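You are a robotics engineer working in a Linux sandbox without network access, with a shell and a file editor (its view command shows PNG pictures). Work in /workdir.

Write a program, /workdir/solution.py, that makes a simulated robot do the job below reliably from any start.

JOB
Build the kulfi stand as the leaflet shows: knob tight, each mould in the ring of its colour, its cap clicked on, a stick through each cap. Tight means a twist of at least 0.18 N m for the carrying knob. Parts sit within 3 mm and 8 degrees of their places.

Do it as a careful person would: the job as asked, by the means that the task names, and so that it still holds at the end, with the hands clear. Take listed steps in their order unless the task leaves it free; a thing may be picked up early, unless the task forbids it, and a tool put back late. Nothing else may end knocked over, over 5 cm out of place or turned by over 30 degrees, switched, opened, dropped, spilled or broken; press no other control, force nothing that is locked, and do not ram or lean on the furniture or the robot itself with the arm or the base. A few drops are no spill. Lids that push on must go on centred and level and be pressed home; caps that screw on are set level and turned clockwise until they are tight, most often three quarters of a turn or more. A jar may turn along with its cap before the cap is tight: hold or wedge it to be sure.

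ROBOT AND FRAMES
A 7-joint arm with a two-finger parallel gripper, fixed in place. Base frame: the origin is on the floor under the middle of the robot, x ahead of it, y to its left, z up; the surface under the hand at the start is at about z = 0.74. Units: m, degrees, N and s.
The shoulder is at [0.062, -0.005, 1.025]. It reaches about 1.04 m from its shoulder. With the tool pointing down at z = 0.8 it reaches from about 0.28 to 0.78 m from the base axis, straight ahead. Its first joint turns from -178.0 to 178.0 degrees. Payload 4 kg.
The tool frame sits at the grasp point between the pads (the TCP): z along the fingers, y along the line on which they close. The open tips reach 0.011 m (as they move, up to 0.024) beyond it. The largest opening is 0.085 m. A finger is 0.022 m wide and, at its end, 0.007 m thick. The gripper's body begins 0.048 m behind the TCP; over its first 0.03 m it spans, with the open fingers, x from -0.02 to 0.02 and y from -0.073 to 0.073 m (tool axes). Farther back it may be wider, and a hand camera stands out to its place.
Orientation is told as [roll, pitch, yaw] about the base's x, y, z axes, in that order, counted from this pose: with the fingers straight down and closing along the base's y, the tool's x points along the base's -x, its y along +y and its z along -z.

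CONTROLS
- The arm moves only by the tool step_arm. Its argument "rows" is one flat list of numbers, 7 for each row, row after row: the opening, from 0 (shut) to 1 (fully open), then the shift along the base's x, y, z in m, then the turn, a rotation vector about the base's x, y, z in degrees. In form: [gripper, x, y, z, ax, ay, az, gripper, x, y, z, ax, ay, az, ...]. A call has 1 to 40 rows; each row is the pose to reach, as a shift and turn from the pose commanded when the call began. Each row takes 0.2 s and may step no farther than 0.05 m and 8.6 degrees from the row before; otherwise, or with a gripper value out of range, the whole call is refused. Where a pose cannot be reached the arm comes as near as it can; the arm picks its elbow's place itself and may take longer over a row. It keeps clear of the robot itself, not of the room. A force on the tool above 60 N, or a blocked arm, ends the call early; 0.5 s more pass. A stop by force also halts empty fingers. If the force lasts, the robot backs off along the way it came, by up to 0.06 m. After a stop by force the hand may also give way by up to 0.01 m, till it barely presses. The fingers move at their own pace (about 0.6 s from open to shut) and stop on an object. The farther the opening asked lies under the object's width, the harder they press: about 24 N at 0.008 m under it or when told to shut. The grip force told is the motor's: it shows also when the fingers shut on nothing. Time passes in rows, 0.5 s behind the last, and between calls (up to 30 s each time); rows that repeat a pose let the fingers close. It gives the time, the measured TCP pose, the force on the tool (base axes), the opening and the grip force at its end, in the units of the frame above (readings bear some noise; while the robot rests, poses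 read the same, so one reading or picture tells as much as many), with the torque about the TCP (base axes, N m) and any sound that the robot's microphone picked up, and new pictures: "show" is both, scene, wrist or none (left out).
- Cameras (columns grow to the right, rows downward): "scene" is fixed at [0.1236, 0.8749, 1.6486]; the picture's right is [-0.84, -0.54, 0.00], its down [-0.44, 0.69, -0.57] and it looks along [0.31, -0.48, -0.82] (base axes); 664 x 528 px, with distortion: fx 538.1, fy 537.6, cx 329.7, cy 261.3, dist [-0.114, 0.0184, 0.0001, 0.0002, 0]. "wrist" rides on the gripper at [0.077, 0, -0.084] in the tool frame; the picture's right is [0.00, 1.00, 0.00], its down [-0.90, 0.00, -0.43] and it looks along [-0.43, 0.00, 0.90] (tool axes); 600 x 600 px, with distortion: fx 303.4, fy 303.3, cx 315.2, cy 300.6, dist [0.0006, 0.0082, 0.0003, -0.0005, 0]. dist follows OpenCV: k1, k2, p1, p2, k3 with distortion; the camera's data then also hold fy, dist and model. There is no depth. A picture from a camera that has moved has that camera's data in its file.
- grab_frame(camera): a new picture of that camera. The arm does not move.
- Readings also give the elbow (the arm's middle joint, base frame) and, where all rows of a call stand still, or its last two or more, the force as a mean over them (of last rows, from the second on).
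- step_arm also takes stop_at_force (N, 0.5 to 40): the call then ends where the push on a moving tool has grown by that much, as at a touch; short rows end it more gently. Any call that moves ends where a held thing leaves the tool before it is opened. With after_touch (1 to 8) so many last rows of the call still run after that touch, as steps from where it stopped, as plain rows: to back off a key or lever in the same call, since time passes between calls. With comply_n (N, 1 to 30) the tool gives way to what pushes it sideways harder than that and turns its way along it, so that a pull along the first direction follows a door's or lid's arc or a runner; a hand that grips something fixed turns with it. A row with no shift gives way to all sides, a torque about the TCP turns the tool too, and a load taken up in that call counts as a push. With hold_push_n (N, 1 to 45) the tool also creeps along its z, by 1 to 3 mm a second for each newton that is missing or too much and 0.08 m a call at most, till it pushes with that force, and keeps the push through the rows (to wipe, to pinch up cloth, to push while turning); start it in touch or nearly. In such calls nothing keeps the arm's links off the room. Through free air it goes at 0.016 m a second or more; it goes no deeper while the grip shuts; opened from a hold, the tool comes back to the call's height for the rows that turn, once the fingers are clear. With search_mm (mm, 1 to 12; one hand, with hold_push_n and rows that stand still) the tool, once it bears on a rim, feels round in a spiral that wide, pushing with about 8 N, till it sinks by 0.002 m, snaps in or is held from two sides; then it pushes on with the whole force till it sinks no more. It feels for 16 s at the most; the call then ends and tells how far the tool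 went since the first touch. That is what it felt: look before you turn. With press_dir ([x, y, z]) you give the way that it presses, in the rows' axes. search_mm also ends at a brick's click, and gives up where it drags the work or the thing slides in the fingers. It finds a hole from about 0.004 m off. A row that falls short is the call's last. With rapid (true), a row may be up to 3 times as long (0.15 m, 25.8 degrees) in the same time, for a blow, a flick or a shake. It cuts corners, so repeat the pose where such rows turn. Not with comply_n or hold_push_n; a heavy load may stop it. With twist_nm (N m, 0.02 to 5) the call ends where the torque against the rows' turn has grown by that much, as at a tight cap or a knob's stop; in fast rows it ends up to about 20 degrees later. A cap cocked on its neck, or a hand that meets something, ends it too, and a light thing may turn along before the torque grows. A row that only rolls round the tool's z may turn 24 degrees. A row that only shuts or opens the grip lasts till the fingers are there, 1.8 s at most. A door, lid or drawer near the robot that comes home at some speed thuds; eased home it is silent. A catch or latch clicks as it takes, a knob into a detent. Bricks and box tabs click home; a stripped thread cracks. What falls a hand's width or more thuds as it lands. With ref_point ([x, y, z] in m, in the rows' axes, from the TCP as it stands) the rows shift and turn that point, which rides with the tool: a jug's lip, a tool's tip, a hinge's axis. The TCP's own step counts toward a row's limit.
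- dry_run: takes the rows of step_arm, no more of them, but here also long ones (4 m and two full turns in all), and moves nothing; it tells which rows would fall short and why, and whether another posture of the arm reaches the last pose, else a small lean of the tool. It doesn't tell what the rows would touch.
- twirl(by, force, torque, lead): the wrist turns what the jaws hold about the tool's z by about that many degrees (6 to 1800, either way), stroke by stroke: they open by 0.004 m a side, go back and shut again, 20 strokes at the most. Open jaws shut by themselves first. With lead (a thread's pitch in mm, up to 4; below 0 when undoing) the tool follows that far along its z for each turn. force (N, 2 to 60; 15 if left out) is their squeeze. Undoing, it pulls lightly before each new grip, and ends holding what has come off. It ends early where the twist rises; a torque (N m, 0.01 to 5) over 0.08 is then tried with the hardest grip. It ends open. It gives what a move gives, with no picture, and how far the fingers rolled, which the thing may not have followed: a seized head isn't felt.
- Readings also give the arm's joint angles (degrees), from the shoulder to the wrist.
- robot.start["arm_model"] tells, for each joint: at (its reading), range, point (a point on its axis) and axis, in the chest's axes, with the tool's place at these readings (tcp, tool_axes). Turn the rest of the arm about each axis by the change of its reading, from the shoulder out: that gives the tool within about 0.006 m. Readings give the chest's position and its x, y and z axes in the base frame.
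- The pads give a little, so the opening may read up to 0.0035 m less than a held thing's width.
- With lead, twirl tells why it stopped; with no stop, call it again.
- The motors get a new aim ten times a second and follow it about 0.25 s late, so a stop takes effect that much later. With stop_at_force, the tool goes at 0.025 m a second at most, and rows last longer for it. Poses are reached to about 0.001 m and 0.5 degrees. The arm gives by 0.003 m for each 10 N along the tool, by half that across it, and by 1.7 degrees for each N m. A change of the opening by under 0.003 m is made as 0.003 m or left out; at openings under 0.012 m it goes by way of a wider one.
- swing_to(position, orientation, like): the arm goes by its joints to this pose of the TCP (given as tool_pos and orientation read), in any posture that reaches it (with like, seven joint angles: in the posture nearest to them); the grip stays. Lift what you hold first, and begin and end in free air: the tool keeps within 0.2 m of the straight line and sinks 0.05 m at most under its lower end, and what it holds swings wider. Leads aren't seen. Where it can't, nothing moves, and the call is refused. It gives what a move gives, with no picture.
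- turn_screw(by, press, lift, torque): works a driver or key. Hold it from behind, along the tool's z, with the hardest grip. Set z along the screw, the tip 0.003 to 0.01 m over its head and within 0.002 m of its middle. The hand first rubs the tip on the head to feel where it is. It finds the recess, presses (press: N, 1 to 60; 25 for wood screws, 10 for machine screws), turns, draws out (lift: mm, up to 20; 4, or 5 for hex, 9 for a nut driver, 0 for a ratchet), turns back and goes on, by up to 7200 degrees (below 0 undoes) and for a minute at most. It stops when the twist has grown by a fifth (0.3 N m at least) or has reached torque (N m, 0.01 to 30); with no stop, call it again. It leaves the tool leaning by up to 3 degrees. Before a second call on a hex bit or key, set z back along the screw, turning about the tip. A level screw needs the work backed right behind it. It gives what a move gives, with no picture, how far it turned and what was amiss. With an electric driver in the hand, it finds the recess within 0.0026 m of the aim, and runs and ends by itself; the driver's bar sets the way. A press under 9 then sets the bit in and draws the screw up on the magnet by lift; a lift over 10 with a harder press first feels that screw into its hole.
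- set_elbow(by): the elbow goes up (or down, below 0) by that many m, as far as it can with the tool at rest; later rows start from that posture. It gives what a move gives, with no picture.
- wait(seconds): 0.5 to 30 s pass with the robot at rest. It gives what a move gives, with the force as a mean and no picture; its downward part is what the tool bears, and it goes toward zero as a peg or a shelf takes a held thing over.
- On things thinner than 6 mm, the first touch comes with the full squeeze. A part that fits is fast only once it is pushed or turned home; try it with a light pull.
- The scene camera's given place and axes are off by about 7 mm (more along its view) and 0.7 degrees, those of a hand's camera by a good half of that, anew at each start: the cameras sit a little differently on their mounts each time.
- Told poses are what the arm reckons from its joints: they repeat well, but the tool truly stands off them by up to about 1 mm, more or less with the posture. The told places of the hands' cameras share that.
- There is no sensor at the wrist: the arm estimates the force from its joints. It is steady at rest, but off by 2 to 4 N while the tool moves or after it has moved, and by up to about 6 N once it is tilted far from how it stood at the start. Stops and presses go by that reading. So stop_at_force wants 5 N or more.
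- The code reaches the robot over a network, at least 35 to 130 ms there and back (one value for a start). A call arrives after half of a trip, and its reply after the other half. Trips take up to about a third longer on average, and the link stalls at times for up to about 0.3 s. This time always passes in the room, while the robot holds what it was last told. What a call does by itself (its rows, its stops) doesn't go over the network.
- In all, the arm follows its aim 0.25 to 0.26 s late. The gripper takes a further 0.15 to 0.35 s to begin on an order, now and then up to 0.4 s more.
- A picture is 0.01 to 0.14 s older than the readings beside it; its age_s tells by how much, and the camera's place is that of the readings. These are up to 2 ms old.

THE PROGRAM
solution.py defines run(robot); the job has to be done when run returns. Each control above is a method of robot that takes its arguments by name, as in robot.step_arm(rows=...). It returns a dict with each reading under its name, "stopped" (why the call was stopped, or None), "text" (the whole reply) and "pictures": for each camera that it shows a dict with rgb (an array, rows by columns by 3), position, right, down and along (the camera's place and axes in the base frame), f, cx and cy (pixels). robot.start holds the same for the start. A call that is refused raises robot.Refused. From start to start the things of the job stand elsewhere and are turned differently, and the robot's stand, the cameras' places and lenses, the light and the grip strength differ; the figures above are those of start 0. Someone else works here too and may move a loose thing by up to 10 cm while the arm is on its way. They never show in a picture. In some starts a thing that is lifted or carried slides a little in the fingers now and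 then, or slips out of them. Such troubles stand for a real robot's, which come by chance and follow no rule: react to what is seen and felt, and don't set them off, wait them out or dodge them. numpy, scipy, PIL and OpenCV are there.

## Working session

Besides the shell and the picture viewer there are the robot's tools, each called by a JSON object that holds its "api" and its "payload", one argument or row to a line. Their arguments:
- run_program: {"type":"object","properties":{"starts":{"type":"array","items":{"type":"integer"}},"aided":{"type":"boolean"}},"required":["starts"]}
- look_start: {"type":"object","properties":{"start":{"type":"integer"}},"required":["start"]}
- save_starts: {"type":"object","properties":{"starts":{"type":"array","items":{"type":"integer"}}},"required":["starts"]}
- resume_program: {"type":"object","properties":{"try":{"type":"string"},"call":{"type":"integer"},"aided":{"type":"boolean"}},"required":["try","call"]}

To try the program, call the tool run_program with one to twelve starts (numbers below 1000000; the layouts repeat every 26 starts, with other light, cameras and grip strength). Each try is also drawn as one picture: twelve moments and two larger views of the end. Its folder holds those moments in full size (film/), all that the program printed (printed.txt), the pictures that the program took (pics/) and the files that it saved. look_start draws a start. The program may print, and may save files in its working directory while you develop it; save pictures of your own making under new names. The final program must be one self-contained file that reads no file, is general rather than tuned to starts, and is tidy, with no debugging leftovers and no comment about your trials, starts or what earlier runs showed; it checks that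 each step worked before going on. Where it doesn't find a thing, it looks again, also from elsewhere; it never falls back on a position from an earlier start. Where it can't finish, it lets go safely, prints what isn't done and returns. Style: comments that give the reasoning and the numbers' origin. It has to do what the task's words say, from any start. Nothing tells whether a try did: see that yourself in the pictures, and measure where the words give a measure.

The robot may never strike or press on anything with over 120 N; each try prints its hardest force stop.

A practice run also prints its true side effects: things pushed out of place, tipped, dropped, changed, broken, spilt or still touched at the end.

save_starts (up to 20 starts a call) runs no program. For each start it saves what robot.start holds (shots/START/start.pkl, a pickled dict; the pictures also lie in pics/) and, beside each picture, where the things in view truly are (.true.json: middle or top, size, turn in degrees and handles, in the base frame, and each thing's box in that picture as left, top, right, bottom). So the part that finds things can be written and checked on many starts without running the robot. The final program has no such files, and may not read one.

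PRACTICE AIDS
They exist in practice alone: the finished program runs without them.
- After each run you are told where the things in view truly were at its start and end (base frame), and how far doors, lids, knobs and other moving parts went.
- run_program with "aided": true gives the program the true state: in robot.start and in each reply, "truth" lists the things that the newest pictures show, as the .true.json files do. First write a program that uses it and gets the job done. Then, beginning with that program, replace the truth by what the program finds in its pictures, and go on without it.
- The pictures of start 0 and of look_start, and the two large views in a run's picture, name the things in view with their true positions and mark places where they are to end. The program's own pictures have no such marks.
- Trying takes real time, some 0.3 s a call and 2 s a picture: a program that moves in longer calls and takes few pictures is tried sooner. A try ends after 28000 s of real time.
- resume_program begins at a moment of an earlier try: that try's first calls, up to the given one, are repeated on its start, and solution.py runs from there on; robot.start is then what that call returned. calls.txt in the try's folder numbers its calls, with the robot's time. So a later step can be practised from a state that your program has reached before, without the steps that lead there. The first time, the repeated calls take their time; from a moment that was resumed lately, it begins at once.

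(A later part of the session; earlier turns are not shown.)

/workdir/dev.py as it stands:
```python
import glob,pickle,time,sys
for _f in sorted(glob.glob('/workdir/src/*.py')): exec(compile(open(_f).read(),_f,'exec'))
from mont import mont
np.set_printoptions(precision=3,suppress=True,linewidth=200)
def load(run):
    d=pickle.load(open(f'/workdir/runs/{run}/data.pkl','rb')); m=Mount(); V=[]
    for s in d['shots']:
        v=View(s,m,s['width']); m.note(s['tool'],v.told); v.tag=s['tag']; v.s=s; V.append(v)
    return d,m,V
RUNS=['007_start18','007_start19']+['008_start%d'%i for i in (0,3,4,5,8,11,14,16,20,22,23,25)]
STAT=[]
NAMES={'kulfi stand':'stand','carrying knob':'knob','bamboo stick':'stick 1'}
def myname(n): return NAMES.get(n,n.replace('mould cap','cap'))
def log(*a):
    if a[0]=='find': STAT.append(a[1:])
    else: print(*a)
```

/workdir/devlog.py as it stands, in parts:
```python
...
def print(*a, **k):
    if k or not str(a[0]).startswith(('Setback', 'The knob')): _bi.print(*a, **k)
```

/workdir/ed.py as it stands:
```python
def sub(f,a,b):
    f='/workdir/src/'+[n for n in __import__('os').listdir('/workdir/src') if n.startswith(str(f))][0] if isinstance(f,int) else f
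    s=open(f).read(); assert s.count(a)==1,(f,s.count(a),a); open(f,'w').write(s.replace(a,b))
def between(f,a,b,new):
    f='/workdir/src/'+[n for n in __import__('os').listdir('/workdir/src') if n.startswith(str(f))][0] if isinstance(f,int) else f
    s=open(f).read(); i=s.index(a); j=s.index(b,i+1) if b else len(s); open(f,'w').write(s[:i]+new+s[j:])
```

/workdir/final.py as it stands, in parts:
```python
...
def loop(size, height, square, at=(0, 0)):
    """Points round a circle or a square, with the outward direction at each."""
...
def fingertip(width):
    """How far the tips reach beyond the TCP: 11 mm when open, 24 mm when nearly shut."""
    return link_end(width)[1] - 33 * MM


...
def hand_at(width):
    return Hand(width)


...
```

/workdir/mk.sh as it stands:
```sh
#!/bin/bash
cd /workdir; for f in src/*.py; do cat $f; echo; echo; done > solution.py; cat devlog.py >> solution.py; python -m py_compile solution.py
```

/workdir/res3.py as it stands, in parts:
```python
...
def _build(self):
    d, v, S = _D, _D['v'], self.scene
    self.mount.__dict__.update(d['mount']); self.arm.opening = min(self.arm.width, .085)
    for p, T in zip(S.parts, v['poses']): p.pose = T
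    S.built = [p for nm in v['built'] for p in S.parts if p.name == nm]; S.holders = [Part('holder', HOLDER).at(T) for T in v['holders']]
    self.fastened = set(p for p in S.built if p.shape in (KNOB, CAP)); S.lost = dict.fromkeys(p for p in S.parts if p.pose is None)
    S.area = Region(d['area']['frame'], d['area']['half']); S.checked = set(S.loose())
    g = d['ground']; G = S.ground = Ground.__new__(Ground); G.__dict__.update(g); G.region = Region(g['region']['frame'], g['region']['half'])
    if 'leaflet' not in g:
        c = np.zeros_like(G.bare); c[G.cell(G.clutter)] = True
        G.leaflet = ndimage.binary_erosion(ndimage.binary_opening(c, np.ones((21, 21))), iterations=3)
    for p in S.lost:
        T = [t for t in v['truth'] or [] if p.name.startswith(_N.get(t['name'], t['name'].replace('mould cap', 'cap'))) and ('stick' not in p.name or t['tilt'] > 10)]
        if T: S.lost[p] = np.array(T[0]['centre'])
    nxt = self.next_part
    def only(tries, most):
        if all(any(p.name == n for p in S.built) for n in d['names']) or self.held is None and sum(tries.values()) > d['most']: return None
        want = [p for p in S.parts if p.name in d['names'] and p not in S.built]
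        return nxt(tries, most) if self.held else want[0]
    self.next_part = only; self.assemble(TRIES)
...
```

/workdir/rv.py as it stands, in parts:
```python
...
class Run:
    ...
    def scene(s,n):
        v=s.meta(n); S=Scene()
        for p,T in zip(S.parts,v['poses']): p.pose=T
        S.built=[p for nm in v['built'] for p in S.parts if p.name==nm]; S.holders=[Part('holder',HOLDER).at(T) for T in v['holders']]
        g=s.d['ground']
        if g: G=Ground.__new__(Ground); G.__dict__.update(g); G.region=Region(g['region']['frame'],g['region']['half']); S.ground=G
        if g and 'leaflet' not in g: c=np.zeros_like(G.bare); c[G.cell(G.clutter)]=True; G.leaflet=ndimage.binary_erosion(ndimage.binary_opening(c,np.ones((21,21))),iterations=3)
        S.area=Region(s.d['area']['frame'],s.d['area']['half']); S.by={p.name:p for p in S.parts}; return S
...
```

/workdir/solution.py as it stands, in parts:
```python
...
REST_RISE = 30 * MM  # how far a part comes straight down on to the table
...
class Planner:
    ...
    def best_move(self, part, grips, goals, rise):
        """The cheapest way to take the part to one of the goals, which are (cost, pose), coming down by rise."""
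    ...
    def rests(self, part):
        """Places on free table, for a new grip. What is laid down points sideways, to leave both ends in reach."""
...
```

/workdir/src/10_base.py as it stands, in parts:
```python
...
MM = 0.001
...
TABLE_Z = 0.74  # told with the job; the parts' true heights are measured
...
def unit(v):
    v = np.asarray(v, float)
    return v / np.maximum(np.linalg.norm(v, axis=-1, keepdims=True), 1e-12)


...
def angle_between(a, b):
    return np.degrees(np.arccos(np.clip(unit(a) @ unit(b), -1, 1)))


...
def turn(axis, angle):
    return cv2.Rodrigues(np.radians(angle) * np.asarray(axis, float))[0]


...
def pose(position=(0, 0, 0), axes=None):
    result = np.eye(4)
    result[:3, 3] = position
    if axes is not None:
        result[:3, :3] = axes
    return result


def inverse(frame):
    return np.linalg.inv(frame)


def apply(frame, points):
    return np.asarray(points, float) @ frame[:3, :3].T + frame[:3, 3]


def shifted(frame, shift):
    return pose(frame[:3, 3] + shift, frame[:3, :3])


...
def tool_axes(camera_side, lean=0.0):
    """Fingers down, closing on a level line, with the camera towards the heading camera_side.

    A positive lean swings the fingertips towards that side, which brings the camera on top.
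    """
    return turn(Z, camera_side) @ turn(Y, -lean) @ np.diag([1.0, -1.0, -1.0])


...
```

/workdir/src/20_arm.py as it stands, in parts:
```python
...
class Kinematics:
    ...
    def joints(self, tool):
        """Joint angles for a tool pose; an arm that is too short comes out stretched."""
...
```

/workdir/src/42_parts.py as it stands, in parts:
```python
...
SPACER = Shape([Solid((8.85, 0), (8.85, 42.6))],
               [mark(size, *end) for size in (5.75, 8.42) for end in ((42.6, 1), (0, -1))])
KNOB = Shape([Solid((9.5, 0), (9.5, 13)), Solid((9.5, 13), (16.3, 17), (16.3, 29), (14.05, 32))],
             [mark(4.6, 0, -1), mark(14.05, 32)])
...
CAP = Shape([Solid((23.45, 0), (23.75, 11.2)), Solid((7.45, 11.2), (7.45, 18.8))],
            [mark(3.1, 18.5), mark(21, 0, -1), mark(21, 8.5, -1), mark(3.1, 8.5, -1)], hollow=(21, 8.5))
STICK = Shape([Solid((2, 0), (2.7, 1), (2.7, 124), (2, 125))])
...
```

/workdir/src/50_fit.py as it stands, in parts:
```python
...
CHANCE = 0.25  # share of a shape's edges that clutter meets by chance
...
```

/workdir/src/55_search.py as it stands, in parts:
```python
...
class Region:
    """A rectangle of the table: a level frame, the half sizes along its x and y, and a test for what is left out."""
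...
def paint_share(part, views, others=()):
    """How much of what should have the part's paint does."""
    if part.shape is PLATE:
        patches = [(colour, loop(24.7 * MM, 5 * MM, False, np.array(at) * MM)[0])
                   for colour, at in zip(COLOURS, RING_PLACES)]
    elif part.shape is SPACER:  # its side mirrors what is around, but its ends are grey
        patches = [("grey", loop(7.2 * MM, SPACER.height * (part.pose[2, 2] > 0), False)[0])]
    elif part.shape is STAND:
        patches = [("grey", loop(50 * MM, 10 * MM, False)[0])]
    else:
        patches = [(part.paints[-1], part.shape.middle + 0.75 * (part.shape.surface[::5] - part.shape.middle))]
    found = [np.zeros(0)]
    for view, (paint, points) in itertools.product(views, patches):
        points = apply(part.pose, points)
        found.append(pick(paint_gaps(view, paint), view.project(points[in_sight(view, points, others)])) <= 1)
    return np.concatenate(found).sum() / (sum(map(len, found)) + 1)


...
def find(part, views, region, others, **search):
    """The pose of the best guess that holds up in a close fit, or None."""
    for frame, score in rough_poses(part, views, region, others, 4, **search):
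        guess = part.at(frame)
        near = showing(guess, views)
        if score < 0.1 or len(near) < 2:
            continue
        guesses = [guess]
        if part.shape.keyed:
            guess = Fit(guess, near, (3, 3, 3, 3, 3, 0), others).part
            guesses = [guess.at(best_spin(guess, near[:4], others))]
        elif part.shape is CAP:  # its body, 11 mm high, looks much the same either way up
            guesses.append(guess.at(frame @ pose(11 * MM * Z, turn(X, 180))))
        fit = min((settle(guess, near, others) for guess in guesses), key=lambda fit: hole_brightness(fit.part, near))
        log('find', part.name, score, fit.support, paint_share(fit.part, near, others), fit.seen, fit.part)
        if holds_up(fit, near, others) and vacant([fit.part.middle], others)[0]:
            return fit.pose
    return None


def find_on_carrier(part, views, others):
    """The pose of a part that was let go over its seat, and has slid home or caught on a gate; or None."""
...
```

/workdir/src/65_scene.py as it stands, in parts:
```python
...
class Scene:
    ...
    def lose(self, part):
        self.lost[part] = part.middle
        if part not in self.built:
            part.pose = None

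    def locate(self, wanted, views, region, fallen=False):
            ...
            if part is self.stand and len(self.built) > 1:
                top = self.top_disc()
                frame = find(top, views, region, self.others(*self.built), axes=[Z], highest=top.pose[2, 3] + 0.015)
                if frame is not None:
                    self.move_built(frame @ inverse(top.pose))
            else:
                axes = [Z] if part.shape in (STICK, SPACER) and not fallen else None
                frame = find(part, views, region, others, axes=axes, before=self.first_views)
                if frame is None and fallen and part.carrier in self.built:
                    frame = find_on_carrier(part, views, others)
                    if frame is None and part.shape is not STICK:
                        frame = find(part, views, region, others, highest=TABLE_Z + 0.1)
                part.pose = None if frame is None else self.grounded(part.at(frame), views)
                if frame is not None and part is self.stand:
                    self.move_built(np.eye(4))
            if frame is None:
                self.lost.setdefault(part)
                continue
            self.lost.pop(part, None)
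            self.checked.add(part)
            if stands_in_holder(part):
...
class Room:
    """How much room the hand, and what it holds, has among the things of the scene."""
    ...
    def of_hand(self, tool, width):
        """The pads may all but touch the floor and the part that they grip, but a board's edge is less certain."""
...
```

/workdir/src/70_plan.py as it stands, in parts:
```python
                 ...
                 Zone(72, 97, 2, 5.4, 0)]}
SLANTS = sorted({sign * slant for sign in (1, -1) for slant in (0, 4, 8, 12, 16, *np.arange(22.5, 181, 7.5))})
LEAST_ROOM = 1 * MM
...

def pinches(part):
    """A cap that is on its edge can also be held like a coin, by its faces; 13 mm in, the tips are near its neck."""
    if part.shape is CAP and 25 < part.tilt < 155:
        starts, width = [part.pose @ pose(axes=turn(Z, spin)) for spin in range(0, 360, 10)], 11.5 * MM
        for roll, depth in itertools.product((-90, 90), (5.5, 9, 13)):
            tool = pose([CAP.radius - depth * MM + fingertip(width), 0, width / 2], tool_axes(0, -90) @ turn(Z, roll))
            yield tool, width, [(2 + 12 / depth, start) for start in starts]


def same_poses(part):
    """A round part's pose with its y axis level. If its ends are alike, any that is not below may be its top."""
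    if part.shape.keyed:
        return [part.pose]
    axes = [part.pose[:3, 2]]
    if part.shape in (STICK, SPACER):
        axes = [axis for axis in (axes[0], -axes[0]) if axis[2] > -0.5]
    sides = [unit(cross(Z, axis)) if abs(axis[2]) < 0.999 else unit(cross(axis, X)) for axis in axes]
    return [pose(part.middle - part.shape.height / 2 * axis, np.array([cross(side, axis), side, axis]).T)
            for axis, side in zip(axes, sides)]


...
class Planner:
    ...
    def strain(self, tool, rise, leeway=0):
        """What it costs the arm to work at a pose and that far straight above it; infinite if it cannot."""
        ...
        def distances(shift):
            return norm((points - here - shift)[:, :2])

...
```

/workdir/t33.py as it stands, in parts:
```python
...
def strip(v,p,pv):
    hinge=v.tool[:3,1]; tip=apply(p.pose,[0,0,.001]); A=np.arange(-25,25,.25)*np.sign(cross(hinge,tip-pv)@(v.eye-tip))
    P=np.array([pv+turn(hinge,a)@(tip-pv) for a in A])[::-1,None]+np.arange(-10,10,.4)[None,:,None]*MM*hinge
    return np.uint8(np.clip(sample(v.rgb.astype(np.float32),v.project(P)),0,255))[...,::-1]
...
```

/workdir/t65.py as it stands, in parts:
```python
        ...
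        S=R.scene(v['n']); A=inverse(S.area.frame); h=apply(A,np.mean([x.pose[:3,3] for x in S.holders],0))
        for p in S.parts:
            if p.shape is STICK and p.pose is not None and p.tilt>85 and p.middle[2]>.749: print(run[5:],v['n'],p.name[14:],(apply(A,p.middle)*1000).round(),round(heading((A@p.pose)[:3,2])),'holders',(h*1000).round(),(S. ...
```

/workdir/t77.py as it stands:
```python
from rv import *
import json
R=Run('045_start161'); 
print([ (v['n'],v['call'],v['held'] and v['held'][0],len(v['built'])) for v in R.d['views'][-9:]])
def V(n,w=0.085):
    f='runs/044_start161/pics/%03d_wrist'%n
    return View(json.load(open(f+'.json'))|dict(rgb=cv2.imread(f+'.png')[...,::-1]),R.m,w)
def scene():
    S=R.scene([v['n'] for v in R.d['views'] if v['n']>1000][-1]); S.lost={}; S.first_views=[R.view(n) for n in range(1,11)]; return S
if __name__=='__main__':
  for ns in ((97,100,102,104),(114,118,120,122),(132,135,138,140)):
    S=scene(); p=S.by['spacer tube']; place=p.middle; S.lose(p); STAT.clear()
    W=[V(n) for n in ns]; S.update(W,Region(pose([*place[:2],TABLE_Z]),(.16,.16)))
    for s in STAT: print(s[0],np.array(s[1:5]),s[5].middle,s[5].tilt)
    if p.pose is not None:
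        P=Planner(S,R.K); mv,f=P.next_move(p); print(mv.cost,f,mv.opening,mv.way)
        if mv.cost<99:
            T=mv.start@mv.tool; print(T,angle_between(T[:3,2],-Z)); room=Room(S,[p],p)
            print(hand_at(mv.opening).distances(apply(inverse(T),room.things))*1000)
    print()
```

```bash
cd /workdir && export OMP_NUM_THREADS=1 OPENBLAS_NUM_THREADS=1 && cat > e.py <<'E'
from ed import *
sub(55,'''    elif part.shape is SPACER:  # its side mirrors what is around, but its ends are grey
        patches = [("grey", loop(7.2 * MM, SPACER.height * (part.pose[2, 2] > 0), False)[0])]
''','''    elif part.shape is SPACER:  # it mirrors what is around, and is sure to be grey only where it faces up
        up = part.pose[2, :3]
        patches = [("grey", loop(7.2 * MM, SPACER.height * (up[2] > 0), False)[0] if abs(up[2]) > 0.7
                    else SPACER.radius * unit(up * [1, 1, 0]) + np.outer(np.linspace(0.1, 0.9, 30), SPACER.height * Z))]
''')
sub(55,'''    """The pose of the best guess that holds up in a close fit, or None."""
''','''    """Of the guesses that hold up in a close fit, the pose of the one with most evidence; or None."""
    fits = []
''')
sub(55,'''            return fit.pose
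    return None
''','''            fits.append(fit)
            if fit.seen > 2.5 and fit.support > 0.6:  # beyond doubt
                break
    return max(fits, key=lambda fit: (fit.support - CHANCE) * np.sqrt(fit.seen)).pose if fits else None
''')
sub(65,'''                if frame is None and fallen and part.carrier in self.built:
                    frame = find_on_carrier(part, views, others)
                    if frame is None and part.shape is not STICK:
                        frame = find(part, views, region, others, highest=TABLE_Z + 0.1)
''','''                if frame is None and fallen and part.carrier in self.built and self.stand.pose is not None:
                    frame = find_on_carrier(part, views, others)
                    if frame is None and part.shape is not STICK:  # having no colour, the spacer is easily imagined
                        beneath = Region(self.stand.pose, (0.1, 0.1)) if part.shape is SPACER else region
                        frame = find(part, views, beneath, others, highest=TABLE_Z + 0.1)
''')
between(70,'def pinches(part):','def same_poses(part):','''def pinches(part):
    """What is on its side can also be held by its ends, like a coin."""
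    if part.shape in PINCHES and 25 < part.tilt < 155:
        width, *depths = np.array(PINCHES[part.shape]) * MM
        starts = [same_poses(part)[0] @ pose(axes=turn(Z, spin)) for spin in range(0, 360, 10)]
        for roll, depth in itertools.product((-90, 90), depths):
            tool = pose([part.shape.radius - depth + fingertip(width), 0, width / 2], tool_axes(0, -90) @ turn(Z, roll))
            yield tool, width, [(2 + 12 * MM / depth, start) for start in starts]


''')
sub(70,'''SLANTS = sorted(''','''# For a grip by the ends, in mm: their distance, and how far the tips may reach in. At 13 they are near a cap's neck.
PINCHES = {CAP: (11.5, 5.5, 9, 13), SPACER: (42.6, 8, 12), KNOB: (32, 14, 20)}
SLANTS = sorted(''')
E
python e.py; python t77.py
```

```text
[(25, 74, 'holder plate', 2), (26, 76, 'holder plate', 2), (27, 82, None, 2), (1082, 82, None, 3), (28, 85, None, 3), (29, 87, None, 3), (30, 93, 'spacer tube', 3), (31, 95, 'spacer tube', 3), (32, 100, None, 3)]
grounded yellow mould 1.4167071971982192
grounded spacer tube 1.5798109357693102
spacer tube [0.178 0.564 0.991 3.714] [ 0.282 -0.576  0.757] 90.00000000000173
5.587093938881522 False 0.023600000000000003 [0. 0. 1.]
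[[-0.695 -0.187 -0.695  0.298]
 [-0.132  0.982 -0.132 -0.573]
 [ 0.707 -0.    -0.707  0.775]
 [ 0.     0.     0.     1.   ]] 45.00000000000174
[ 2.969 20.     6.619 20.     5.061 20.    11.315 20.     2.207 20.    20.    17.196 20.    20.    20.    20.    20.    13.979]

grounded knob 1.9474134808796784
grounded yellow mould 1.0244078665564427
spacer tube [0.185 0.574 0.991 3.714] [ 0.282 -0.576  0.759] 90.0000000000009
spacer tube [0.142 0.404 0.991 3.732] [ 0.281 -0.58   0.747] 89.99999999999974
8.361586329045556 False 0.023600000000000003 [0. 0. 1.]
[[-0.693 -0.198 -0.693  0.298]
 [-0.14   0.98  -0.14  -0.572]
 [ 0.707 -0.    -0.707  0.779]
 [ 0.     0.     0.     1.   ]] 45.00000000000089
[ 3.105 20.     6.767 20.     4.21  20.    10.363 20.     1.25  20.    20.    16.159 20.    20.    20.    20.    20.    15.832]

grounded knob 2.359534589860268
grounded yellow cap 1.5107326785515074
spacer tube [0.267 0.57  0.903 1.312] [ 0.397 -0.737  0.766] 90.57353634969839
spacer tube [0.17  0.583 0.991 3.714] [ 0.282 -0.576  0.759] 89.99999999999984
spacer tube [0.103 0.407 0.058 2.782] [ 0.287 -0.549  0.753] 97.17662091420048
5.437666449909389 False 0.023600000000000003 [0. 0. 1.]
[[-0.694 -0.19  -0.694  0.298]
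 [-0.134  0.982 -0.134 -0.573]
 [ 0.707 -0.    -0.707  0.775]
 [ 0.     0.     0.     1.   ]] 44.99999999999984
[ 3.464 20.     7.066 20.     4.719 20.    11.104 20.     2.126 20.    20.    17.182 20.    20.    20.    20.    20.    13.975]
```

```bash
cd /workdir && export OMP_NUM_THREADS=1 OPENBLAS_NUM_THREADS=1 && python - <<'E'
s=open('res3.py').read()
s=s.replace("    nxt = self.next_part\n","    for p in S.parts:\n        if '!' + p.name in d['names']: S.lose(p)\n    d['names'] = [n.strip('!') for n in d['names']]\n    nxt = self.next_part\n")
open('res3.py','w').write(s)
E
python res3.py '045_start161:82:!spacer tube:6'
```

```text
045_start161 resume at call 82
```

{"api": "resume_program", "payload": {
  "try": "044_start161",
  "call": 82,
  "aided": true
}}

```text
start 161: the program ran to its end; ended at 387 s after 61 calls; force stops 0; side effects: none; picture: runs/046_start161/film.png
truly, at the start (base frame, m): kulfi stand middle [0.491, -0.477, 0.806], turned -135.0 degrees; drip dish middle [0.682, -0.374, 0.759], turned -135.0 degrees; holder plate middle [0.626, -0.169, 0.767], turned -137.0 degrees; spacer tube middle [0.287, -0.58, 0.771], turned 16.0 degrees; red mould middle [0.341, -0.741, 0.786], turned -135.0 degrees; bamboo stick middle [0.309, -0.511, 0.812], turned -135.0 degrees; yellow mould middle [0.366, -0.462, 0.758], turned 170.0 degrees; bamboo stick middle [0.284, -0.536, 0.812], turned -135.0 degrees; green mould middle [0.397, -0.775, 0.776], turned -13.0 degrees; bamboo stick middle [0.259, -0.561, 0.812], turned -135.0 degrees; blue mould middle [0.41, -0.651, 0.786], turned -83.0 degrees; bamboo stick middle [0.235, -0.586, 0.812], turned -135.0 degrees; carrying knob middle [0.06, -0.728, 0.756], turned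 162.0 degrees; red mould cap middle [0.38, -0.582, 0.76], turned -135.0 degrees; yellow mould cap middle [0.196, -0.761, 0.758], turned -151.0 degrees; green mould cap middle [0.283, -0.668, 0.76], turned 140.0 degrees
truly, at the end (base frame, m): kulfi stand middle [0.491, -0.477, 0.806], turned -135.0 degrees; drip dish middle [0.492, -0.478, 0.759], turned -135.0 degrees; holder plate middle [0.491, -0.477, 0.807], turned -135.0 degrees; spacer tube middle [0.491, -0.477, 0.838], turned -93.0 degrees; red mould middle [0.341, -0.741, 0.786], turned -135.0 degrees; bamboo stick middle [0.309, -0.511, 0.812], turned -135.0 degrees; yellow mould middle [0.366, -0.462, 0.758], turned 170.0 degrees; bamboo stick middle [0.284, -0.536, 0.812], turned -135.0 degrees; green mould middle [0.397, -0.775, 0.776], turned -13.0 degrees; bamboo stick middle [0.259, -0.561, 0.812], turned -135.0 degrees; blue mould middle [0.41, -0.651, 0.786], turned -83.0 degrees; bamboo stick middle [0.235, -0.586, 0.812], turned -135.0 degrees; carrying knob middle [0.06, -0.728, 0.756], turned 162.0 degrees; red mould cap middle [0.38, -0.582, 0.76], turned -135.0 degrees; yellow mould cap middle [0.196, -0.761, 0.758], turned -151.0 degrees; green mould cap middle [0.283, -0.668, 0.76], turned 140.0 degrees
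Not done: knob, blue mould, green mould, yellow mould, red mould, blue cap, green cap, yellow cap, red cap, stick for the blue cap, stick for the green cap, stick for the yellow cap, stick for the red cap.
```

```bash
cd /workdir && cut -c1-190 $(ls -d runs/046*)/log.txt | head -70
```

```text
 233.3    around spacer tube F [-0.3  1.4  1.7]
 245.7    grounded knob 2.23 F [-1.   1.2  0.8]
 245.7    grounded yellow mould 1.44 F [-1.   1.2  0.8]
 245.7    grounded yellow cap 1.48 F [-1.   1.2  0.8]
 245.7 find spacer tube [0.14 0.57 0.99 3.68] [ 282. -576.  759.] err [0.9 0.5 0.7] tilt 90.0/90 pic 4
 245.7 find spacer tube [0.11 0.21 0.94 0.34] [ 469. -678.  762.] err [ 187.5 -102.4    4.5] tilt 90.0/90 pic 4
 245.7 == spacer tube REST cost 8.9 slant -45 w 18/24 tcp [19.  0. 38.] call 9
 278.8    close pic 5 [-0.2  0.7 -0.2  0.   0.  -0.5] sup 0.46/0.47 seen 1.0 err [0.7 1.2 0.5] tilt 90.0/90 0.97
 281.0    close pic 6 [-0.  -0.  -0.3  0.   0.   0.3] sup 0.53/0.53 seen 2.0 err [0.6 1.1 0.2] tilt 90.0/90 0.98
 283.2    at grasp [ 0.51 -0.56  0.99] F [-1.6  2.1  0.4]
 284.7    closed 16.3 33.6 F [0.3 1.5 1.7]
 284.7    lift 0 [0. 0. 2.] F [0.3 1.5 1.7]
 294.9    call 18 heard: thud|stopped in row 24: the held thing left the tool
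 294.9    aim off 158.26 87.39 F [0.2 0.5 0.5]
 294.9    SETBACK the arm stopped short (stopped in row 24: the held thing left the tool; the commanded pose is now the measured one) F [0.2 0.5 0.5]
 299.1    around spacer tube F [-0.8  1.6  1. ]
 315.1    grounded knob 1.66 F [-1.7  1.1  3.3]
 315.1    grounded yellow mould 1.47 F [-1.7  1.1  3.3]
 315.1    grounded yellow cap 1.33 F [-1.7  1.1  3.3]
 315.1 find spacer tube [0.2  0.58 0.99 4.  ] [ 162. -463.  747.] err [ 0.4  0.4 -0.8] tilt 90.0/90 pic 10
 315.1    grounded spacer tube 1.62 F [-1.7  1.1  3.3]
 315.1 == spacer tube final cost 4.9 slant -68 w 18/32 tcp [24.  0. 32.] call 30
 326.4    close pic 11 [-0.3  0.1 -0.2  0.   0.  -0.5] sup 0.69/0.69 seen 0.9 err [0.2 0.4 0.7] tilt 90.0/90 0.97
 328.7    close pic 12 [-0.   0.2 -0.9  0.   0.  -0.1] sup 0.65/0.65 seen 1.9 err [ 0.1  0.7 -0.2] tilt 90.0/90 0.93
 331.1    at grasp [-0.48  0.34  0.06] F [-0.8  0.5 -1.3]
 332.5    closed 16.6 33.0 F [-1.2 -0.3  1. ]
 332.5    lift 0 [0. 0. 2.] F [-1.2 -0.3  1. ]
 346.4    held pic 13 [-0.1 -0.3 -0.3 -1.2 -2.3  0. ] sup 0.47/0.38 seen 0.7 err [-0.9 -0.6 -0.6] tilt 2.4/1
 346.4    stand pic 13 [-0.9  0.9 -0.5  0.   0.  -0.1] sup 0.75/0.49 seen 0.8 err [-0.1  1.2 -0.5] tilt 0.0/0
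 349.0    held pic 14 [-0.7 -0.7 -1.4 -0.3 -7.8  0. ] sup 0.51/0.37 seen 0.5 err [-0.7 -0.3 -1.6] tilt 5.6/2
 349.0    SETBACK the spacer tube has slid in the fingers F [-1.3  2.7  0.9]
 351.0    held pic 15 [ 0.  -0.  -0.   0.1 -0.1  0. ] sup 0.42/0.41 seen 0.5 err [-0.7 -0.4 -0.6] tilt 5.7/2
 355.0    held pic 16 [ 0.4 -0.1  0.3  0.2  0.4  0. ] sup 0.44/0.46 seen 0.5 err [-0.6 -0.5 -1.2] tilt 0.3/8
 355.0    stand pic 16 [ 0.7  0.3 -0.2  0.   0.  -0.2] sup 0.73/0.75 seen 0.8 err [ 0.6  1.5 -0.2] tilt 0.0/0
 357.7    held pic 17 [-0.1 -0.1 -0.   0.5 -0.6  0. ] sup 0.41/0.48 seen 0.5 err [-0.6 -0.2 -0.4] tilt 1.3/7
 357.7    stand pic 17 [ 0.1 -0.  -0.2  0.   0.  -0. ] sup 0.70/0.71 seen 1.8 err [ 0.7  1.5 -0.2] tilt 0.0/0
 360.8    call 50 stopped in row 10: FORCE
 360.8    lowered 45.4 [ 0.33  0.47 55.9 ] F [-0.7  3.8  2.2]
 363.3    call 51 stopped in row 9: FORCE
 363.3    lowered 45.4 [-0.77 -0.33 56.2 ] F [-0.7  2.   1.8]
 372.1    call 52 the tool went since the first touch: [-0.0011, 0.0003, -0.0579]|stopped in row 3: it sank and bears again, or is held from two sides
 372.1    searched [-1.77  0.07 -0.  ] -1.8 F [-1.4  2.   0.1]
 372.9    lowered 45.4 [ 0.3 -0.7 -0.9] F [-0.5  0.9  3.4]
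 374.5    lowered -5.0 [ 0.4 -0.6 -1.1] F [-1.2  2.   7.9]
 379.2    stand pic 18 [-0.1 -0.1 -0.2  0.   0.   0.4] sup 0.65/0.67 seen 1.7 err [ 0.6  1.4 -0.2] tilt 0.0/0
 379.2    placed pic 18 [-0.1 -0.6 -0.2  0.   0.   0. ] sup 0.67/0.70 seen 0.9 err [ 0.5  0.8 -0.1] tilt 0.0/0 0.7
 386.6 END calls 60 pics 18 cpu 38
```

```bash
cd /workdir && export OMP_NUM_THREADS=1 OPENBLAS_NUM_THREADS=1 && cat >> solution.py <<'E'
_nm2 = Planner.next_move; _F = []
def _n2(self, part):
    if not _F and 25 < part.tilt < 155:
        _F.append(1); return self.best_move(part, [*pinches(part)], self.rests(part), REST_RISE), False
    return _nm2(self, part)
Planner.next_move = _n2
E
```

```text
(no output)
```

{"api": "resume_program", "payload": {
  "try": "044_start161",
  "call": 82,
  "aided": true
}}

```text
start 161: the program ran to its end; ended at 371 s after 54 calls; force stops 0; side effects: none; picture: runs/047_start161/film.png
truly, at the start (base frame, m): kulfi stand middle [0.491, -0.477, 0.806], turned -135.0 degrees; drip dish middle [0.682, -0.374, 0.759], turned -135.0 degrees; holder plate middle [0.626, -0.169, 0.767], turned -137.0 degrees; spacer tube middle [0.287, -0.58, 0.771], turned 16.0 degrees; red mould middle [0.341, -0.741, 0.786], turned -135.0 degrees; bamboo stick middle [0.309, -0.511, 0.812], turned -135.0 degrees; yellow mould middle [0.366, -0.462, 0.758], turned 170.0 degrees; bamboo stick middle [0.284, -0.536, 0.812], turned -135.0 degrees; green mould middle [0.397, -0.775, 0.776], turned -13.0 degrees; bamboo stick middle [0.259, -0.561, 0.812], turned -135.0 degrees; blue mould middle [0.41, -0.651, 0.786], turned -83.0 degrees; bamboo stick middle [0.235, -0.586, 0.812], turned -135.0 degrees; carrying knob middle [0.06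, -0.728, 0.756], turned 162.0 degrees; red mould cap middle [0.38, -0.582, 0.76], turned -135.0 degrees; yellow mould cap middle [0.196, -0.761, 0.758], turned -151.0 degrees; green mould cap middle [0.283, -0.668, 0.76], turned 140.0 degrees
truly, at the end (base frame, m): kulfi stand middle [0.491, -0.477, 0.806], turned -135.0 degrees; drip dish middle [0.492, -0.478, 0.759], turned -135.0 degrees; holder plate middle [0.491, -0.477, 0.807], turned -135.0 degrees; spacer tube middle [0.492, -0.477, 0.838], turned 137.0 degrees; red mould middle [0.341, -0.741, 0.786], turned -135.0 degrees; bamboo stick middle [0.309, -0.511, 0.812], turned -135.0 degrees; yellow mould middle [0.366, -0.462, 0.758], turned 170.0 degrees; bamboo stick middle [0.284, -0.536, 0.812], turned -135.0 degrees; green mould middle [0.397, -0.775, 0.776], turned -13.0 degrees; bamboo stick middle [0.259, -0.561, 0.812], turned -135.0 degrees; blue mould middle [0.41, -0.651, 0.786], turned -83.0 degrees; bamboo stick middle [0.235, -0.586, 0.812], turned -135.0 degrees; carrying knob middle [0.06, -0.728, 0.756], turned 162.0 degrees; red mould cap middle [0.38, -0.582, 0.76], turned -135.0 degrees; yellow mould cap middle [0.196, -0.761, 0.758], turned -151.0 degrees; green mould cap middle [0.283, -0.668, 0.76], turned 140.0 degrees
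Not done: knob, blue mould, green mould, yellow mould, red mould, blue cap, green cap, yellow cap, red cap, stick for the blue cap, stick for the green cap, stick for the yellow cap, stick for the red cap.
```

```bash
cd /workdir && cut -c1-150 $(ls -d runs/047*)/log.txt | grep -v "grounded\|stand pic" | head -50
```

```text
 233.3    around spacer tube F [-0.3  1.4  1.7]
 246.1 find spacer tube [0.17 0.58 0.99 3.69] [ 282. -576.  759.] err [0.9 0.4 1.1] tilt 90.0/90 pic 4
 246.1 find spacer tube [0.12 0.37 0.99 3.71] [ 282. -580.  746.] err [  0.9  -3.9 -12. ] tilt 96.9/90 pic 4
 246.1 find spacer tube [0.12 0.39 0.07 2.8 ] [ 286. -549.  755.] err [ 5.3 26.7 -2.7] tilt 97.0/90 pic 4
 246.1 == spacer tube REST cost inf  call 9
 246.1    SETBACK there was no way to grip the spacer tube F [-0.6  1.7  1.1]
 246.1    around spacer tube F [-0.6  1.7  1.1]
 266.6 find spacer tube [0.16 0.6  0.99 3.62] [ 282. -576.  759.] err [1.  0.4 0.6] tilt 90.0/90 pic 8
 266.6 == spacer tube REST cost 6.8 slant -45 w 18/24 tcp [16.  0. 38.] call 18
 294.6    close pic 9 [-0.2  0.6 -0.   0.   0.  -0.1] sup 0.46/0.46 seen 1.0 err [0.8 1.  0.6] tilt 90.0/90 0.97
 296.8    close pic 10 [0.1 0.  0.  0.  0.  0. ] sup 0.46/0.39 seen 2.0 err [0.9 1.1 0.6] tilt 90.0/90 0.98
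 299.2    at grasp [0.89 0.33 0.19] F [-0.5  0.7  1.9]
 300.8    closed 16.3 34.6 F [-0.4  1.   2.3]
 300.8    lift 0 [0. 0. 2.] F [-0.4  1.   2.3]
 313.9    held pic 11 [ 0.6 -0.  -0.5 -0.2  0.6  0. ] sup 0.76/0.75 seen 0.6 err [-1.1  0.2  0.2] tilt 1.0/179
 317.9    call 30 stopped in row 11: FORCE
 317.9    lowered -4.0 [ 0.38 -0.4   0.75] F [-0.5  0.2 -0.2]
 321.1 == spacer tube final cost 1.5 slant 0 w 18/32 tcp [ 0.  0. 38.] call 32
 331.9    close pic 12 [ 2.  -0.5 -0.5  0.   0.   0. ] sup 0.56/0.24 seen 1.0  0.95
 334.3    close pic 13 [-0.1 -0.3  0.2  0.   0.   0. ] sup 0.50/0.50 seen 2.0  0.9
 337.1    at grasp [ 0.21  0.49 -0.59] F [-0.8  0.2 -0.6]
 338.5    closed 16.3 31.5 F [-1.   1.1  0.9]
 338.5    lift 0 [0. 0. 2.] F [-1.   1.1  0.9]
 348.6    held pic 14 [ 0.4 -0.1 -0.1 -0.2 -0.9  0. ] sup 0.69/0.68 seen 0.4 err [ 0.9 -0.2 -0.4] tilt 1.2/180
 351.2    held pic 15 [ 0.3 -0.2 -0.2 -0.6 -0.5  0. ] sup 0.69/0.67 seen 0.4 err [ 0.2 -0.4  0.2] tilt 0.3/179
 354.7    lowered 45.4 [ 0.24  0.44 45.09] F [-1.6  0.1  2.5]
 360.5    lowered -5.0 [ 0.24 -0.16  0.19] F [-2.4  1.2  8.6]
 365.6    placed pic 16 [ 0.2 -0.1  0.   0.   0.   0. ] sup 0.74/0.75 seen 0.9 err [0.3 0.3 0.1] tilt 0.0/179 0.3
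 370.6 END calls 53 pics 16 cpu 36
```

```bash
cd /workdir && export OMP_NUM_THREADS=1 OPENBLAS_NUM_THREADS=1 && cat > t79.py <<'E'
from rv import *
R=Run('047_start161'); S=R.scene(1009); p=S.by['spacer tube']; P=Planner(S,R.K); room=Room(S,[p],p)
for tool,w,starts in pinches(p):
  for off in (-6,0,6):
    out=[]
    for c,s in starts:
        T=s@tool@pose(off*MM*X); lean=angle_between(T[:3,2],-Z)
        if lean<62:
            d=hand_at(w+6*MM).distances(apply(inverse(T),room.things))
            if d.min()>-3*MM: out.append('%.0f:%.1f/%.1f(b%d) s%.1f'%(lean,room.of_hand(T,w+6*MM)*1000,d.min()*1000,d.argmin(),P.strain(T,.045)))
    print(tool[:3,3],tool[2,1].round(),off,out)
E
python t79.py
```

```text
Traceback (most recent call last):
  File "/workdir/t79.py", line 2, in <module>
    R=Run('047_start161'); S=R.scene(1009); p=S.by['spacer tube']; P=Planner(S,R.K); room=Room(S,[p],p)
                             ~~~~~~~^^^^^^
  File "/workdir/rv.py", line 12, in scene
    v=s.meta(n); S=Scene()
  File "/workdir/rv.py", line 6, in meta
    def meta(s,n): return [v for v in s.d['views'] if v['n']==n][0]
                          ~~~~~~~~~~~~~~~~~~~~~~~~~~~~~~~~~~~~~~^^^
IndexError: list index out of range
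```

```bash
cd /workdir && export OMP_NUM_THREADS=1 OPENBLAS_NUM_THREADS=1 && sed -i 's/1009/1018/' t79.py && python t79.py
```

```text
[0.023 0.    0.021] -1.0 -6 ['30:0.6/0.6(b4) sinf', '40:-1.0/-1.0(b14) sinf']
[0.023 0.    0.021] -1.0 0 ['50:-2.7/-2.7(b0) sinf', '20:-1.2/-1.2(b4) sinf', '30:1.4/1.4(b14) sinf', '40:-2.7/-2.7(b14) sinf']
[0.023 0.    0.021] -1.0 6 ['60:-2.7/-2.7(b0) sinf', '50:-2.7/-2.7(b0) sinf', '10:-2.8/-2.8(b4) s0.1', '20:4.2/4.2(b4) sinf', '30:-2.7/-2.7(b14) sinf']
[0.019 0.    0.021] -1.0 -6 ['30:-1.3/-1.3(b4) sinf', '40:1.5/1.5(b0) sinf']
[0.019 0.    0.021] -1.0 0 ['60:-1.0/-2.9(b7) sinf', '50:-1.0/-2.7(b0) sinf', '20:-2.5/-2.5(b4) sinf', '30:3.0/3.0(b14) sinf', '40:-1.1/-1.1(b14) sinf']
[0.019 0.    0.021] -1.0 6 ['60:-2.7/-2.7(b0) sinf', '50:-2.7/-2.7(b0) sinf', '20:2.8/2.8(b4) sinf', '30:-1.0/-1.6(b14) sinf']
[0.023 0.    0.021] 1.0 -6 ['60:-1.0/-2.7(b1) sinf', '50:-2.7/-2.7(b1) sinf', '10:-2.8/-2.8(b5) sinf', '20:4.2/4.2(b5) sinf', '30:5.7/5.7(b3) sinf', '40:6.2/6.2(b3) sinf']
[0.023 0.    0.021] 1.0 0 ['50:-2.7/-2.7(b1) sinf', '20:-1.2/-1.2(b5) sinf', '30:4.4/4.4(b3) sinf', '40:4.8/4.8(b3) sinf']
[0.023 0.    0.021] 1.0 6 ['30:0.6/0.6(b5) sinf', '40:3.3/3.3(b1) sinf']
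[0.019 0.    0.021] 1.0 -6 ['60:-1.0/-2.7(b1) sinf', '50:-2.7/-2.7(b1) sinf', '20:2.8/2.8(b5) sinf', '30:-1.0/5.0(b3) sinf', '40:-1.0/5.2(b3) sinf']
[0.019 0.    0.021] 1.0 0 ['60:-1.0/-2.9(b6) sinf', '50:-1.0/-2.7(b1) sinf', '20:-2.5/-2.5(b5) sinf', '30:3.6/3.6(b5) sinf', '40:4.4/4.4(b3) sinf']
[0.019 0.    0.021] 1.0 6 ['30:-1.3/-1.3(b5) sinf', '40:1.5/1.5(b1) sinf']
```

```bash
cd /workdir && export OMP_NUM_THREADS=1 OPENBLAS_NUM_THREADS=1 && cat >> t79.py <<'E'
print(R.d['start']['arm_model']['range'])
tool,w,starts=next(pinches(p))
for c,s in starts:
    T=s@tool; lean=angle_between(T[:3,2],-Z)
    if lean<35: print(lean.round(),R.K.joints(T).round(),R.K.joints(shifted(T,.045*Z)).round())
E
python t79.py | tail -8
```

```text
[[-175.0, 175.0], [-126.0, 126.0], [-175.0, 175.0], [2.0, 145.0], [-175.0, 175.0], [-117.0, 117.0], [-175.0, 175.0]]
30.0 [ -65.   45.    0.  105.   89.    7. -101.] [-65.  40.   0. 104.  46.   9. -58.]
20.0 [-67.  47.   0.  94.  12.  20. -22.] [-67.  42.   0.  93.   9.  26. -20.]
10.0 [-68.  50.   0.  81.   3.  39. -13.] [-68.  46.   0.  79.   3.  44. -13.]
0.0 [-69.  56.   0.  66.  -0.  58. -10.] [-69.  53.   0.  64.  -0.  63. -10.]
10.0 [-70.  65.   0.  46.  -2.  78.  -9.] [-70.  62.   0.  44.  -2.  83.  -9.]
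20.0 [-70.  81.   0.  12.  -3. 106.  -9.] [-70.  83.   0.   0.  -3. 117.  -9.]
30.0 [-71.  88.   0.   0.  -5. 121.  -9.] [-71.  85.   0.   0.  -5. 125.  -9.]
```

```bash
cd /workdir && export OMP_NUM_THREADS=1 OPENBLAS_NUM_THREADS=1 && grep -n "315.1\|314\.\|31[0-9]\." runs/046_start161/calls.txt | head; grep -H "== knob" runs/043*/log.txt runs/036*/log.txt | grep -A1 REST | cut -c1-120 | head -12
```

```text
110:110 311.5 s step_arm
111:111 312.3 s step_arm
112:112 314.2 s step_arm
113:113 315.1 s step_arm
runs/043_start87/log.txt: 317.2 == knob REST cost 9.0 slant -112 w 33/47 tcp [15.  0. 13.] call 130
runs/043_start87/log.txt: 349.5 == knob final cost 3.8 slant -23 w 33/47 tcp [10.  0. 38.] call 143
--
runs/043_start88/log.txt: 350.1 == knob REST cost 4.1 slant 68 w 33/47 tcp [-16.   0.  29.] call 132
runs/043_start88/log.txt: 382.9 == knob final cost 0.9 slant 0 w 33/47 tcp [ 0.  0. 36.] call 146
--
runs/043_start94/log.txt: 239.9 == knob REST cost 9.0 slant -112 w 33/47 tcp [16.  0. 10.] call 80
runs/043_start94/log.txt: 273.5 == knob REST cost 3.0 slant 38 w 33/47 tcp [-17.   0.  34.] call 94
runs/043_start94/log.txt: 307.6 == knob final cost 0.9 slant 0 w 33/47 tcp [ 0.  0. 36.] call 109
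--
runs/043_start95/log.txt: 317.0 == knob REST cost 13.4 slant 142 w 33/47 tcp [-7.  0.  4.] call 130
runs/043_start95/log.txt: 366.9 == knob REST cost 10.0 slant 150 w 33/47 tcp [-7.  0.  6.] call 150
```

```bash
cd /workdir && export OMP_NUM_THREADS=1 OPENBLAS_NUM_THREADS=1 && python res3.py '046_start161:30:spacer tube:4' '043_start94:94:knob:2' && cat > force.py <<'E'
_nm2 = Planner.next_move; _F = []
def _n2(self, part):
    if not _F and 25 < part.tilt < 155:
        _F.append(1); return self.best_move(part, [*pinches(part)], self.rests(part), REST_RISE), False
    return _nm2(self, part)
Planner.next_move = _n2
E
cat force.py >> solution.py
```

```text
046_start161 resume at call 30
043_start94 resume at call 94
```

{"api": "resume_program", "payload": {
  "try": "046_start161",
  "call": 113,
  "aided": true
}}

```text
start 161: the program ran to its end; ended at 405 s after 34 calls; force stops 0; side effects: none; picture: runs/048_start161/film.png
truly, at the start (base frame, m): kulfi stand middle [0.491, -0.477, 0.806], turned -135.0 degrees; drip dish middle [0.682, -0.374, 0.759], turned -135.0 degrees; holder plate middle [0.626, -0.169, 0.767], turned -137.0 degrees; spacer tube middle [0.287, -0.58, 0.771], turned 16.0 degrees; red mould middle [0.341, -0.741, 0.786], turned -135.0 degrees; bamboo stick middle [0.309, -0.511, 0.812], turned -135.0 degrees; yellow mould middle [0.366, -0.462, 0.758], turned 170.0 degrees; bamboo stick middle [0.284, -0.536, 0.812], turned -135.0 degrees; green mould middle [0.397, -0.775, 0.776], turned -13.0 degrees; bamboo stick middle [0.259, -0.561, 0.812], turned -135.0 degrees; blue mould middle [0.41, -0.651, 0.786], turned -83.0 degrees; bamboo stick middle [0.235, -0.586, 0.812], turned -135.0 degrees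; carrying knob middle [0.06, -0.728, 0.756], turned 162.0 degrees; red mould cap middle [0.38, -0.582, 0.76], turned -135.0 degrees; yellow mould cap middle [0.196, -0.761, 0.758], turned -151.0 degrees; green mould cap middle [0.283, -0.668, 0.76], turned 140.0 degrees
truly, at the end (base frame, m): kulfi stand middle [0.491, -0.477, 0.806], turned -135.0 degrees; drip dish middle [0.492, -0.478, 0.759], turned -135.0 degrees; holder plate middle [0.491, -0.477, 0.807], turned -135.0 degrees; spacer tube middle [0.491, -0.477, 0.838], turned 46.0 degrees; red mould middle [0.341, -0.741, 0.786], turned -135.0 degrees; bamboo stick middle [0.309, -0.511, 0.812], turned -135.0 degrees; yellow mould middle [0.366, -0.462, 0.758], turned 170.0 degrees; bamboo stick middle [0.284, -0.536, 0.812], turned -135.0 degrees; green mould middle [0.397, -0.775, 0.776], turned -13.0 degrees; bamboo stick middle [0.259, -0.561, 0.812], turned -135.0 degrees; blue mould middle [0.41, -0.651, 0.786], turned -83.0 degrees; bamboo stick middle [0.235, -0.586, 0.812], turned -135.0 degrees; carrying knob middle [0.06, -0.728, 0.756], turned 162.0 degrees; red mould cap middle [0.38, -0.582, 0.76], turned -135.0 degrees; yellow mould cap middle [0.196, -0.761, 0.758], turned -151.0 degrees; green mould cap middle [0.283, -0.668, 0.76], turned 140.0 degrees
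Not done: knob, blue mould, green mould, yellow mould, red mould, blue cap, green cap, yellow cap, red cap, stick for the blue cap, stick for the green cap, stick for the yellow cap, stick for the red cap.
```

{"api": "resume_program", "payload": {
  "try": "043_start94",
  "call": 94,
  "aided": true
}}

```text
start 94: the program ran to its end; ended at 691 s after 222 calls; force stops 0; side effects: none; picture: runs/049_start94/film.png
truly, at the start (base frame, m): kulfi stand middle [0.608, 0.323, 0.806], turned 177.0 degrees; drip dish middle [0.705, 0.505, 0.759], turned -90.0 degrees; holder plate middle [0.52, 0.539, 0.767], turned -81.0 degrees; spacer tube middle [0.494, 0.131, 0.771], turned 144.0 degrees; red mould middle [0.728, 0.128, 0.786], turned -164.0 degrees; bamboo stick middle [0.53, 0.157, 0.812], turned -90.0 degrees; yellow mould middle [0.755, 0.238, 0.758], turned -2.0 degrees; bamboo stick middle [0.53, 0.122, 0.812], turned -90.0 degrees; green mould middle [0.786, -0.082, 0.776], turned -130.0 degrees; bamboo stick middle [0.53, 0.087, 0.812], turned -90.0 degrees; blue mould middle [0.572, 0.099, 0.786], turned -1.0 degrees; bamboo stick middle [0.53, 0.052, 0.812], turned -90.0 degrees; carrying knob middle [0.488, -0.169, 0.756], turned -33.0 degrees; red mould cap middle [0.602, 0.194, 0.76], turned 131.0 degrees; yellow mould cap middle [0.765, 0.04, 0.757], turned 28.0 degrees; green mould cap middle [0.63, 0.087, 0.76], turned -90.0 degrees
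truly, at the end (base frame, m): kulfi stand middle [0.608, 0.323, 0.806], turned 179.0 degrees; drip dish middle [0.608, 0.323, 0.759], turned 0.0 degrees; holder plate middle [0.608, 0.323, 0.807], turned -87.0 degrees; spacer tube middle [0.608, 0.323, 0.838], turned 164.0 degrees; red mould middle [0.728, 0.128, 0.786], turned -164.0 degrees; bamboo stick middle [0.53, 0.157, 0.812], turned -90.0 degrees; yellow mould middle [0.755, 0.238, 0.758], turned -2.0 degrees; bamboo stick middle [0.53, 0.122, 0.812], turned -90.0 degrees; green mould middle [0.786, -0.082, 0.776], turned -130.0 degrees; bamboo stick middle [0.53, 0.087, 0.812], turned -90.0 degrees; blue mould middle [0.572, 0.099, 0.786], turned -1.0 degrees; bamboo stick middle [0.53, 0.052, 0.812], turned -90.0 degrees; carrying knob middle [0.608, 0.323, 0.876], turned -115.0 degrees; red mould cap middle [0.602, 0.194, 0.76], turned 131.0 degrees; yellow mould cap middle [0.765, 0.04, 0.757], turned 28.0 degrees; green mould cap middle [0.63, 0.087, 0.76], turned -90.0 degrees
Not done: blue mould, green mould, yellow mould, red mould, blue cap, green cap, yellow cap, red cap, stick for the blue cap, stick for the green cap, stick for the yellow cap, stick for the red cap.
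```

```bash
cd /workdir && for r in 048 049; do cut -c1-130 $(ls -d runs/$r*)/log.txt | grep -v "grounded\|stand pic" | head -18; echo; done
```

```text
 323.9 == spacer tube REST cost 7.0 slant -90 w 43/57 tcp [19.  0. 21.] call 0
 323.9    astray F [-1.4  2.5  0.8]
 338.2    close pic 1 [0. 0. 0. 0. 0. 0.] sup 0.00/0.00 seen 1.0  0.97
 338.2    confirm spacer tube [0.   0.97] pic 1 
 338.2    SETBACK something has been moved F [-2.1 -0.1 -0.4]
 338.2    around spacer tube F [-2.1 -0.1 -0.4]
 354.5 find spacer tube [0.34 0.6  0.99 4.  ] [  78. -512.  760.]  pic 5
 354.5 == spacer tube final cost 1.5 slant 0 w 18/32 tcp [ 0.  0. 38.] call 14
 367.3    close pic 6 [-0.1  0.3 -0.3  0.   0.   0. ] sup 0.58/0.58 seen 1.0  0.95
 369.7    close pic 7 [-0.1 -0.2  0.2  0.   0.   0. ] sup 0.56/0.56 seen 2.0  0.98
 372.5    at grasp [-0.81 -0.24  0.38] F [-2.   0.2  0.6]
 373.9    closed 17.6 36.6 F [-1.9  0.1  0.8]
 373.9    lift 0 [0. 0. 2.] F [-1.9  0.1  0.8]
 384.1    held pic 8 [-0.1  0.4  0.2  0.4 -0.9  0. ] sup 0.61/0.61 seen 0.4 err [ 1.2  0.8 -0.1] tilt 1.2/180
 386.7    held pic 9 [ 0.   0.4 -0.  -0.1 -0.2  0. ] sup 0.61/0.62 seen 0.4 err [0.4 0.8 0.1] tilt 0.8/179
 390.1    lowered 45.4 [-0.3   0.24 45.19] F [-2.5 -0.1  1. ]
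 396.2    call 28 stopped in row 26: FORCE
 396.2    lowered -5.0 [-0.4  -0.06  0.19] F [-1.7  0.3  3.4]

 274.4 == knob REST cost 6.6 slant -90 w 32/46 tcp [20.  0. 16.] call 0
 280.6    close pic 1 [ 3.3  0.2 -0.2  0.   0.  -0. ] sup 0.75/0.35 seen 1.0 err [-0.8 -0.7 -0.9] tilt 90.0/90 0.99
 282.8    close pic 2 [-0.1  0.1  0.4  0.   0.  -0.1] sup 0.67/0.66 seen 2.0 err [-0.9 -0.6 -0.5] tilt 90.0/90 0.99
 285.3    at grasp [ 0.17 -0.23  0.01] F [ 0.9 -0.8  0.5]
 286.7    closed 31.6 32.8 F [ 1.  -0.9  0.5]
 286.7    lift 0 [0. 0. 2.] F [ 1.  -0.9  0.5]
 292.1    held pic 3 [ 0.1 -0.   0.3 -0.1  1.   0. ] sup 0.48/0.48 seen 0.7 err [ 0.  -0.6 -0.5] tilt 90.5/90
 295.8    call 12 stopped in row 11: FORCE
 295.8    lowered -4.0 [ 0.17 -0.14 -0.09] F [-1.   1.9  1.4]
 298.9 == knob final cost 3.3 slant -23 w 33/47 tcp [10.  0. 38.] call 14
 309.2    close pic 4 [ 1.3 -0.7 -0.1  0.   0.   1. ] sup 0.65/0.65 seen 1.0 err [ 0.2 -0.6 -0.8] tilt 90.0/90 0.99
 311.5    close pic 5 [0.1 0.1 0.6 0.  0.  0. ] sup 0.65/0.66 seen 2.0 err [ 0.3 -0.5 -0.2] tilt 90.0/90 0.99
 314.5    at grasp [0.59 0.25 0.5 ] F [-1.7  1.   1.9]
 316.1    closed 33.6 35.9 F [-1.9  0.7  1.5]
 316.1    lift 0 [0. 0. 2.] F [-1.9  0.7  1.5]
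 327.4    held pic 6 [ 0.3 -0.4  0.   0.1  0.1  0. ] sup 0.82/0.82 seen 0.8 err [ 0.   0.1 -0.2] tilt 0.5/0
 330.1    held pic 7 [ 0.3 -0.4  0.   0.2  0.3  0. ] sup 0.82/0.82 seen 0.8 err [-0.2  0.1 -0.9] tilt 0.6/0
 333.9    call 28 stopped in row 13: FORCE
```

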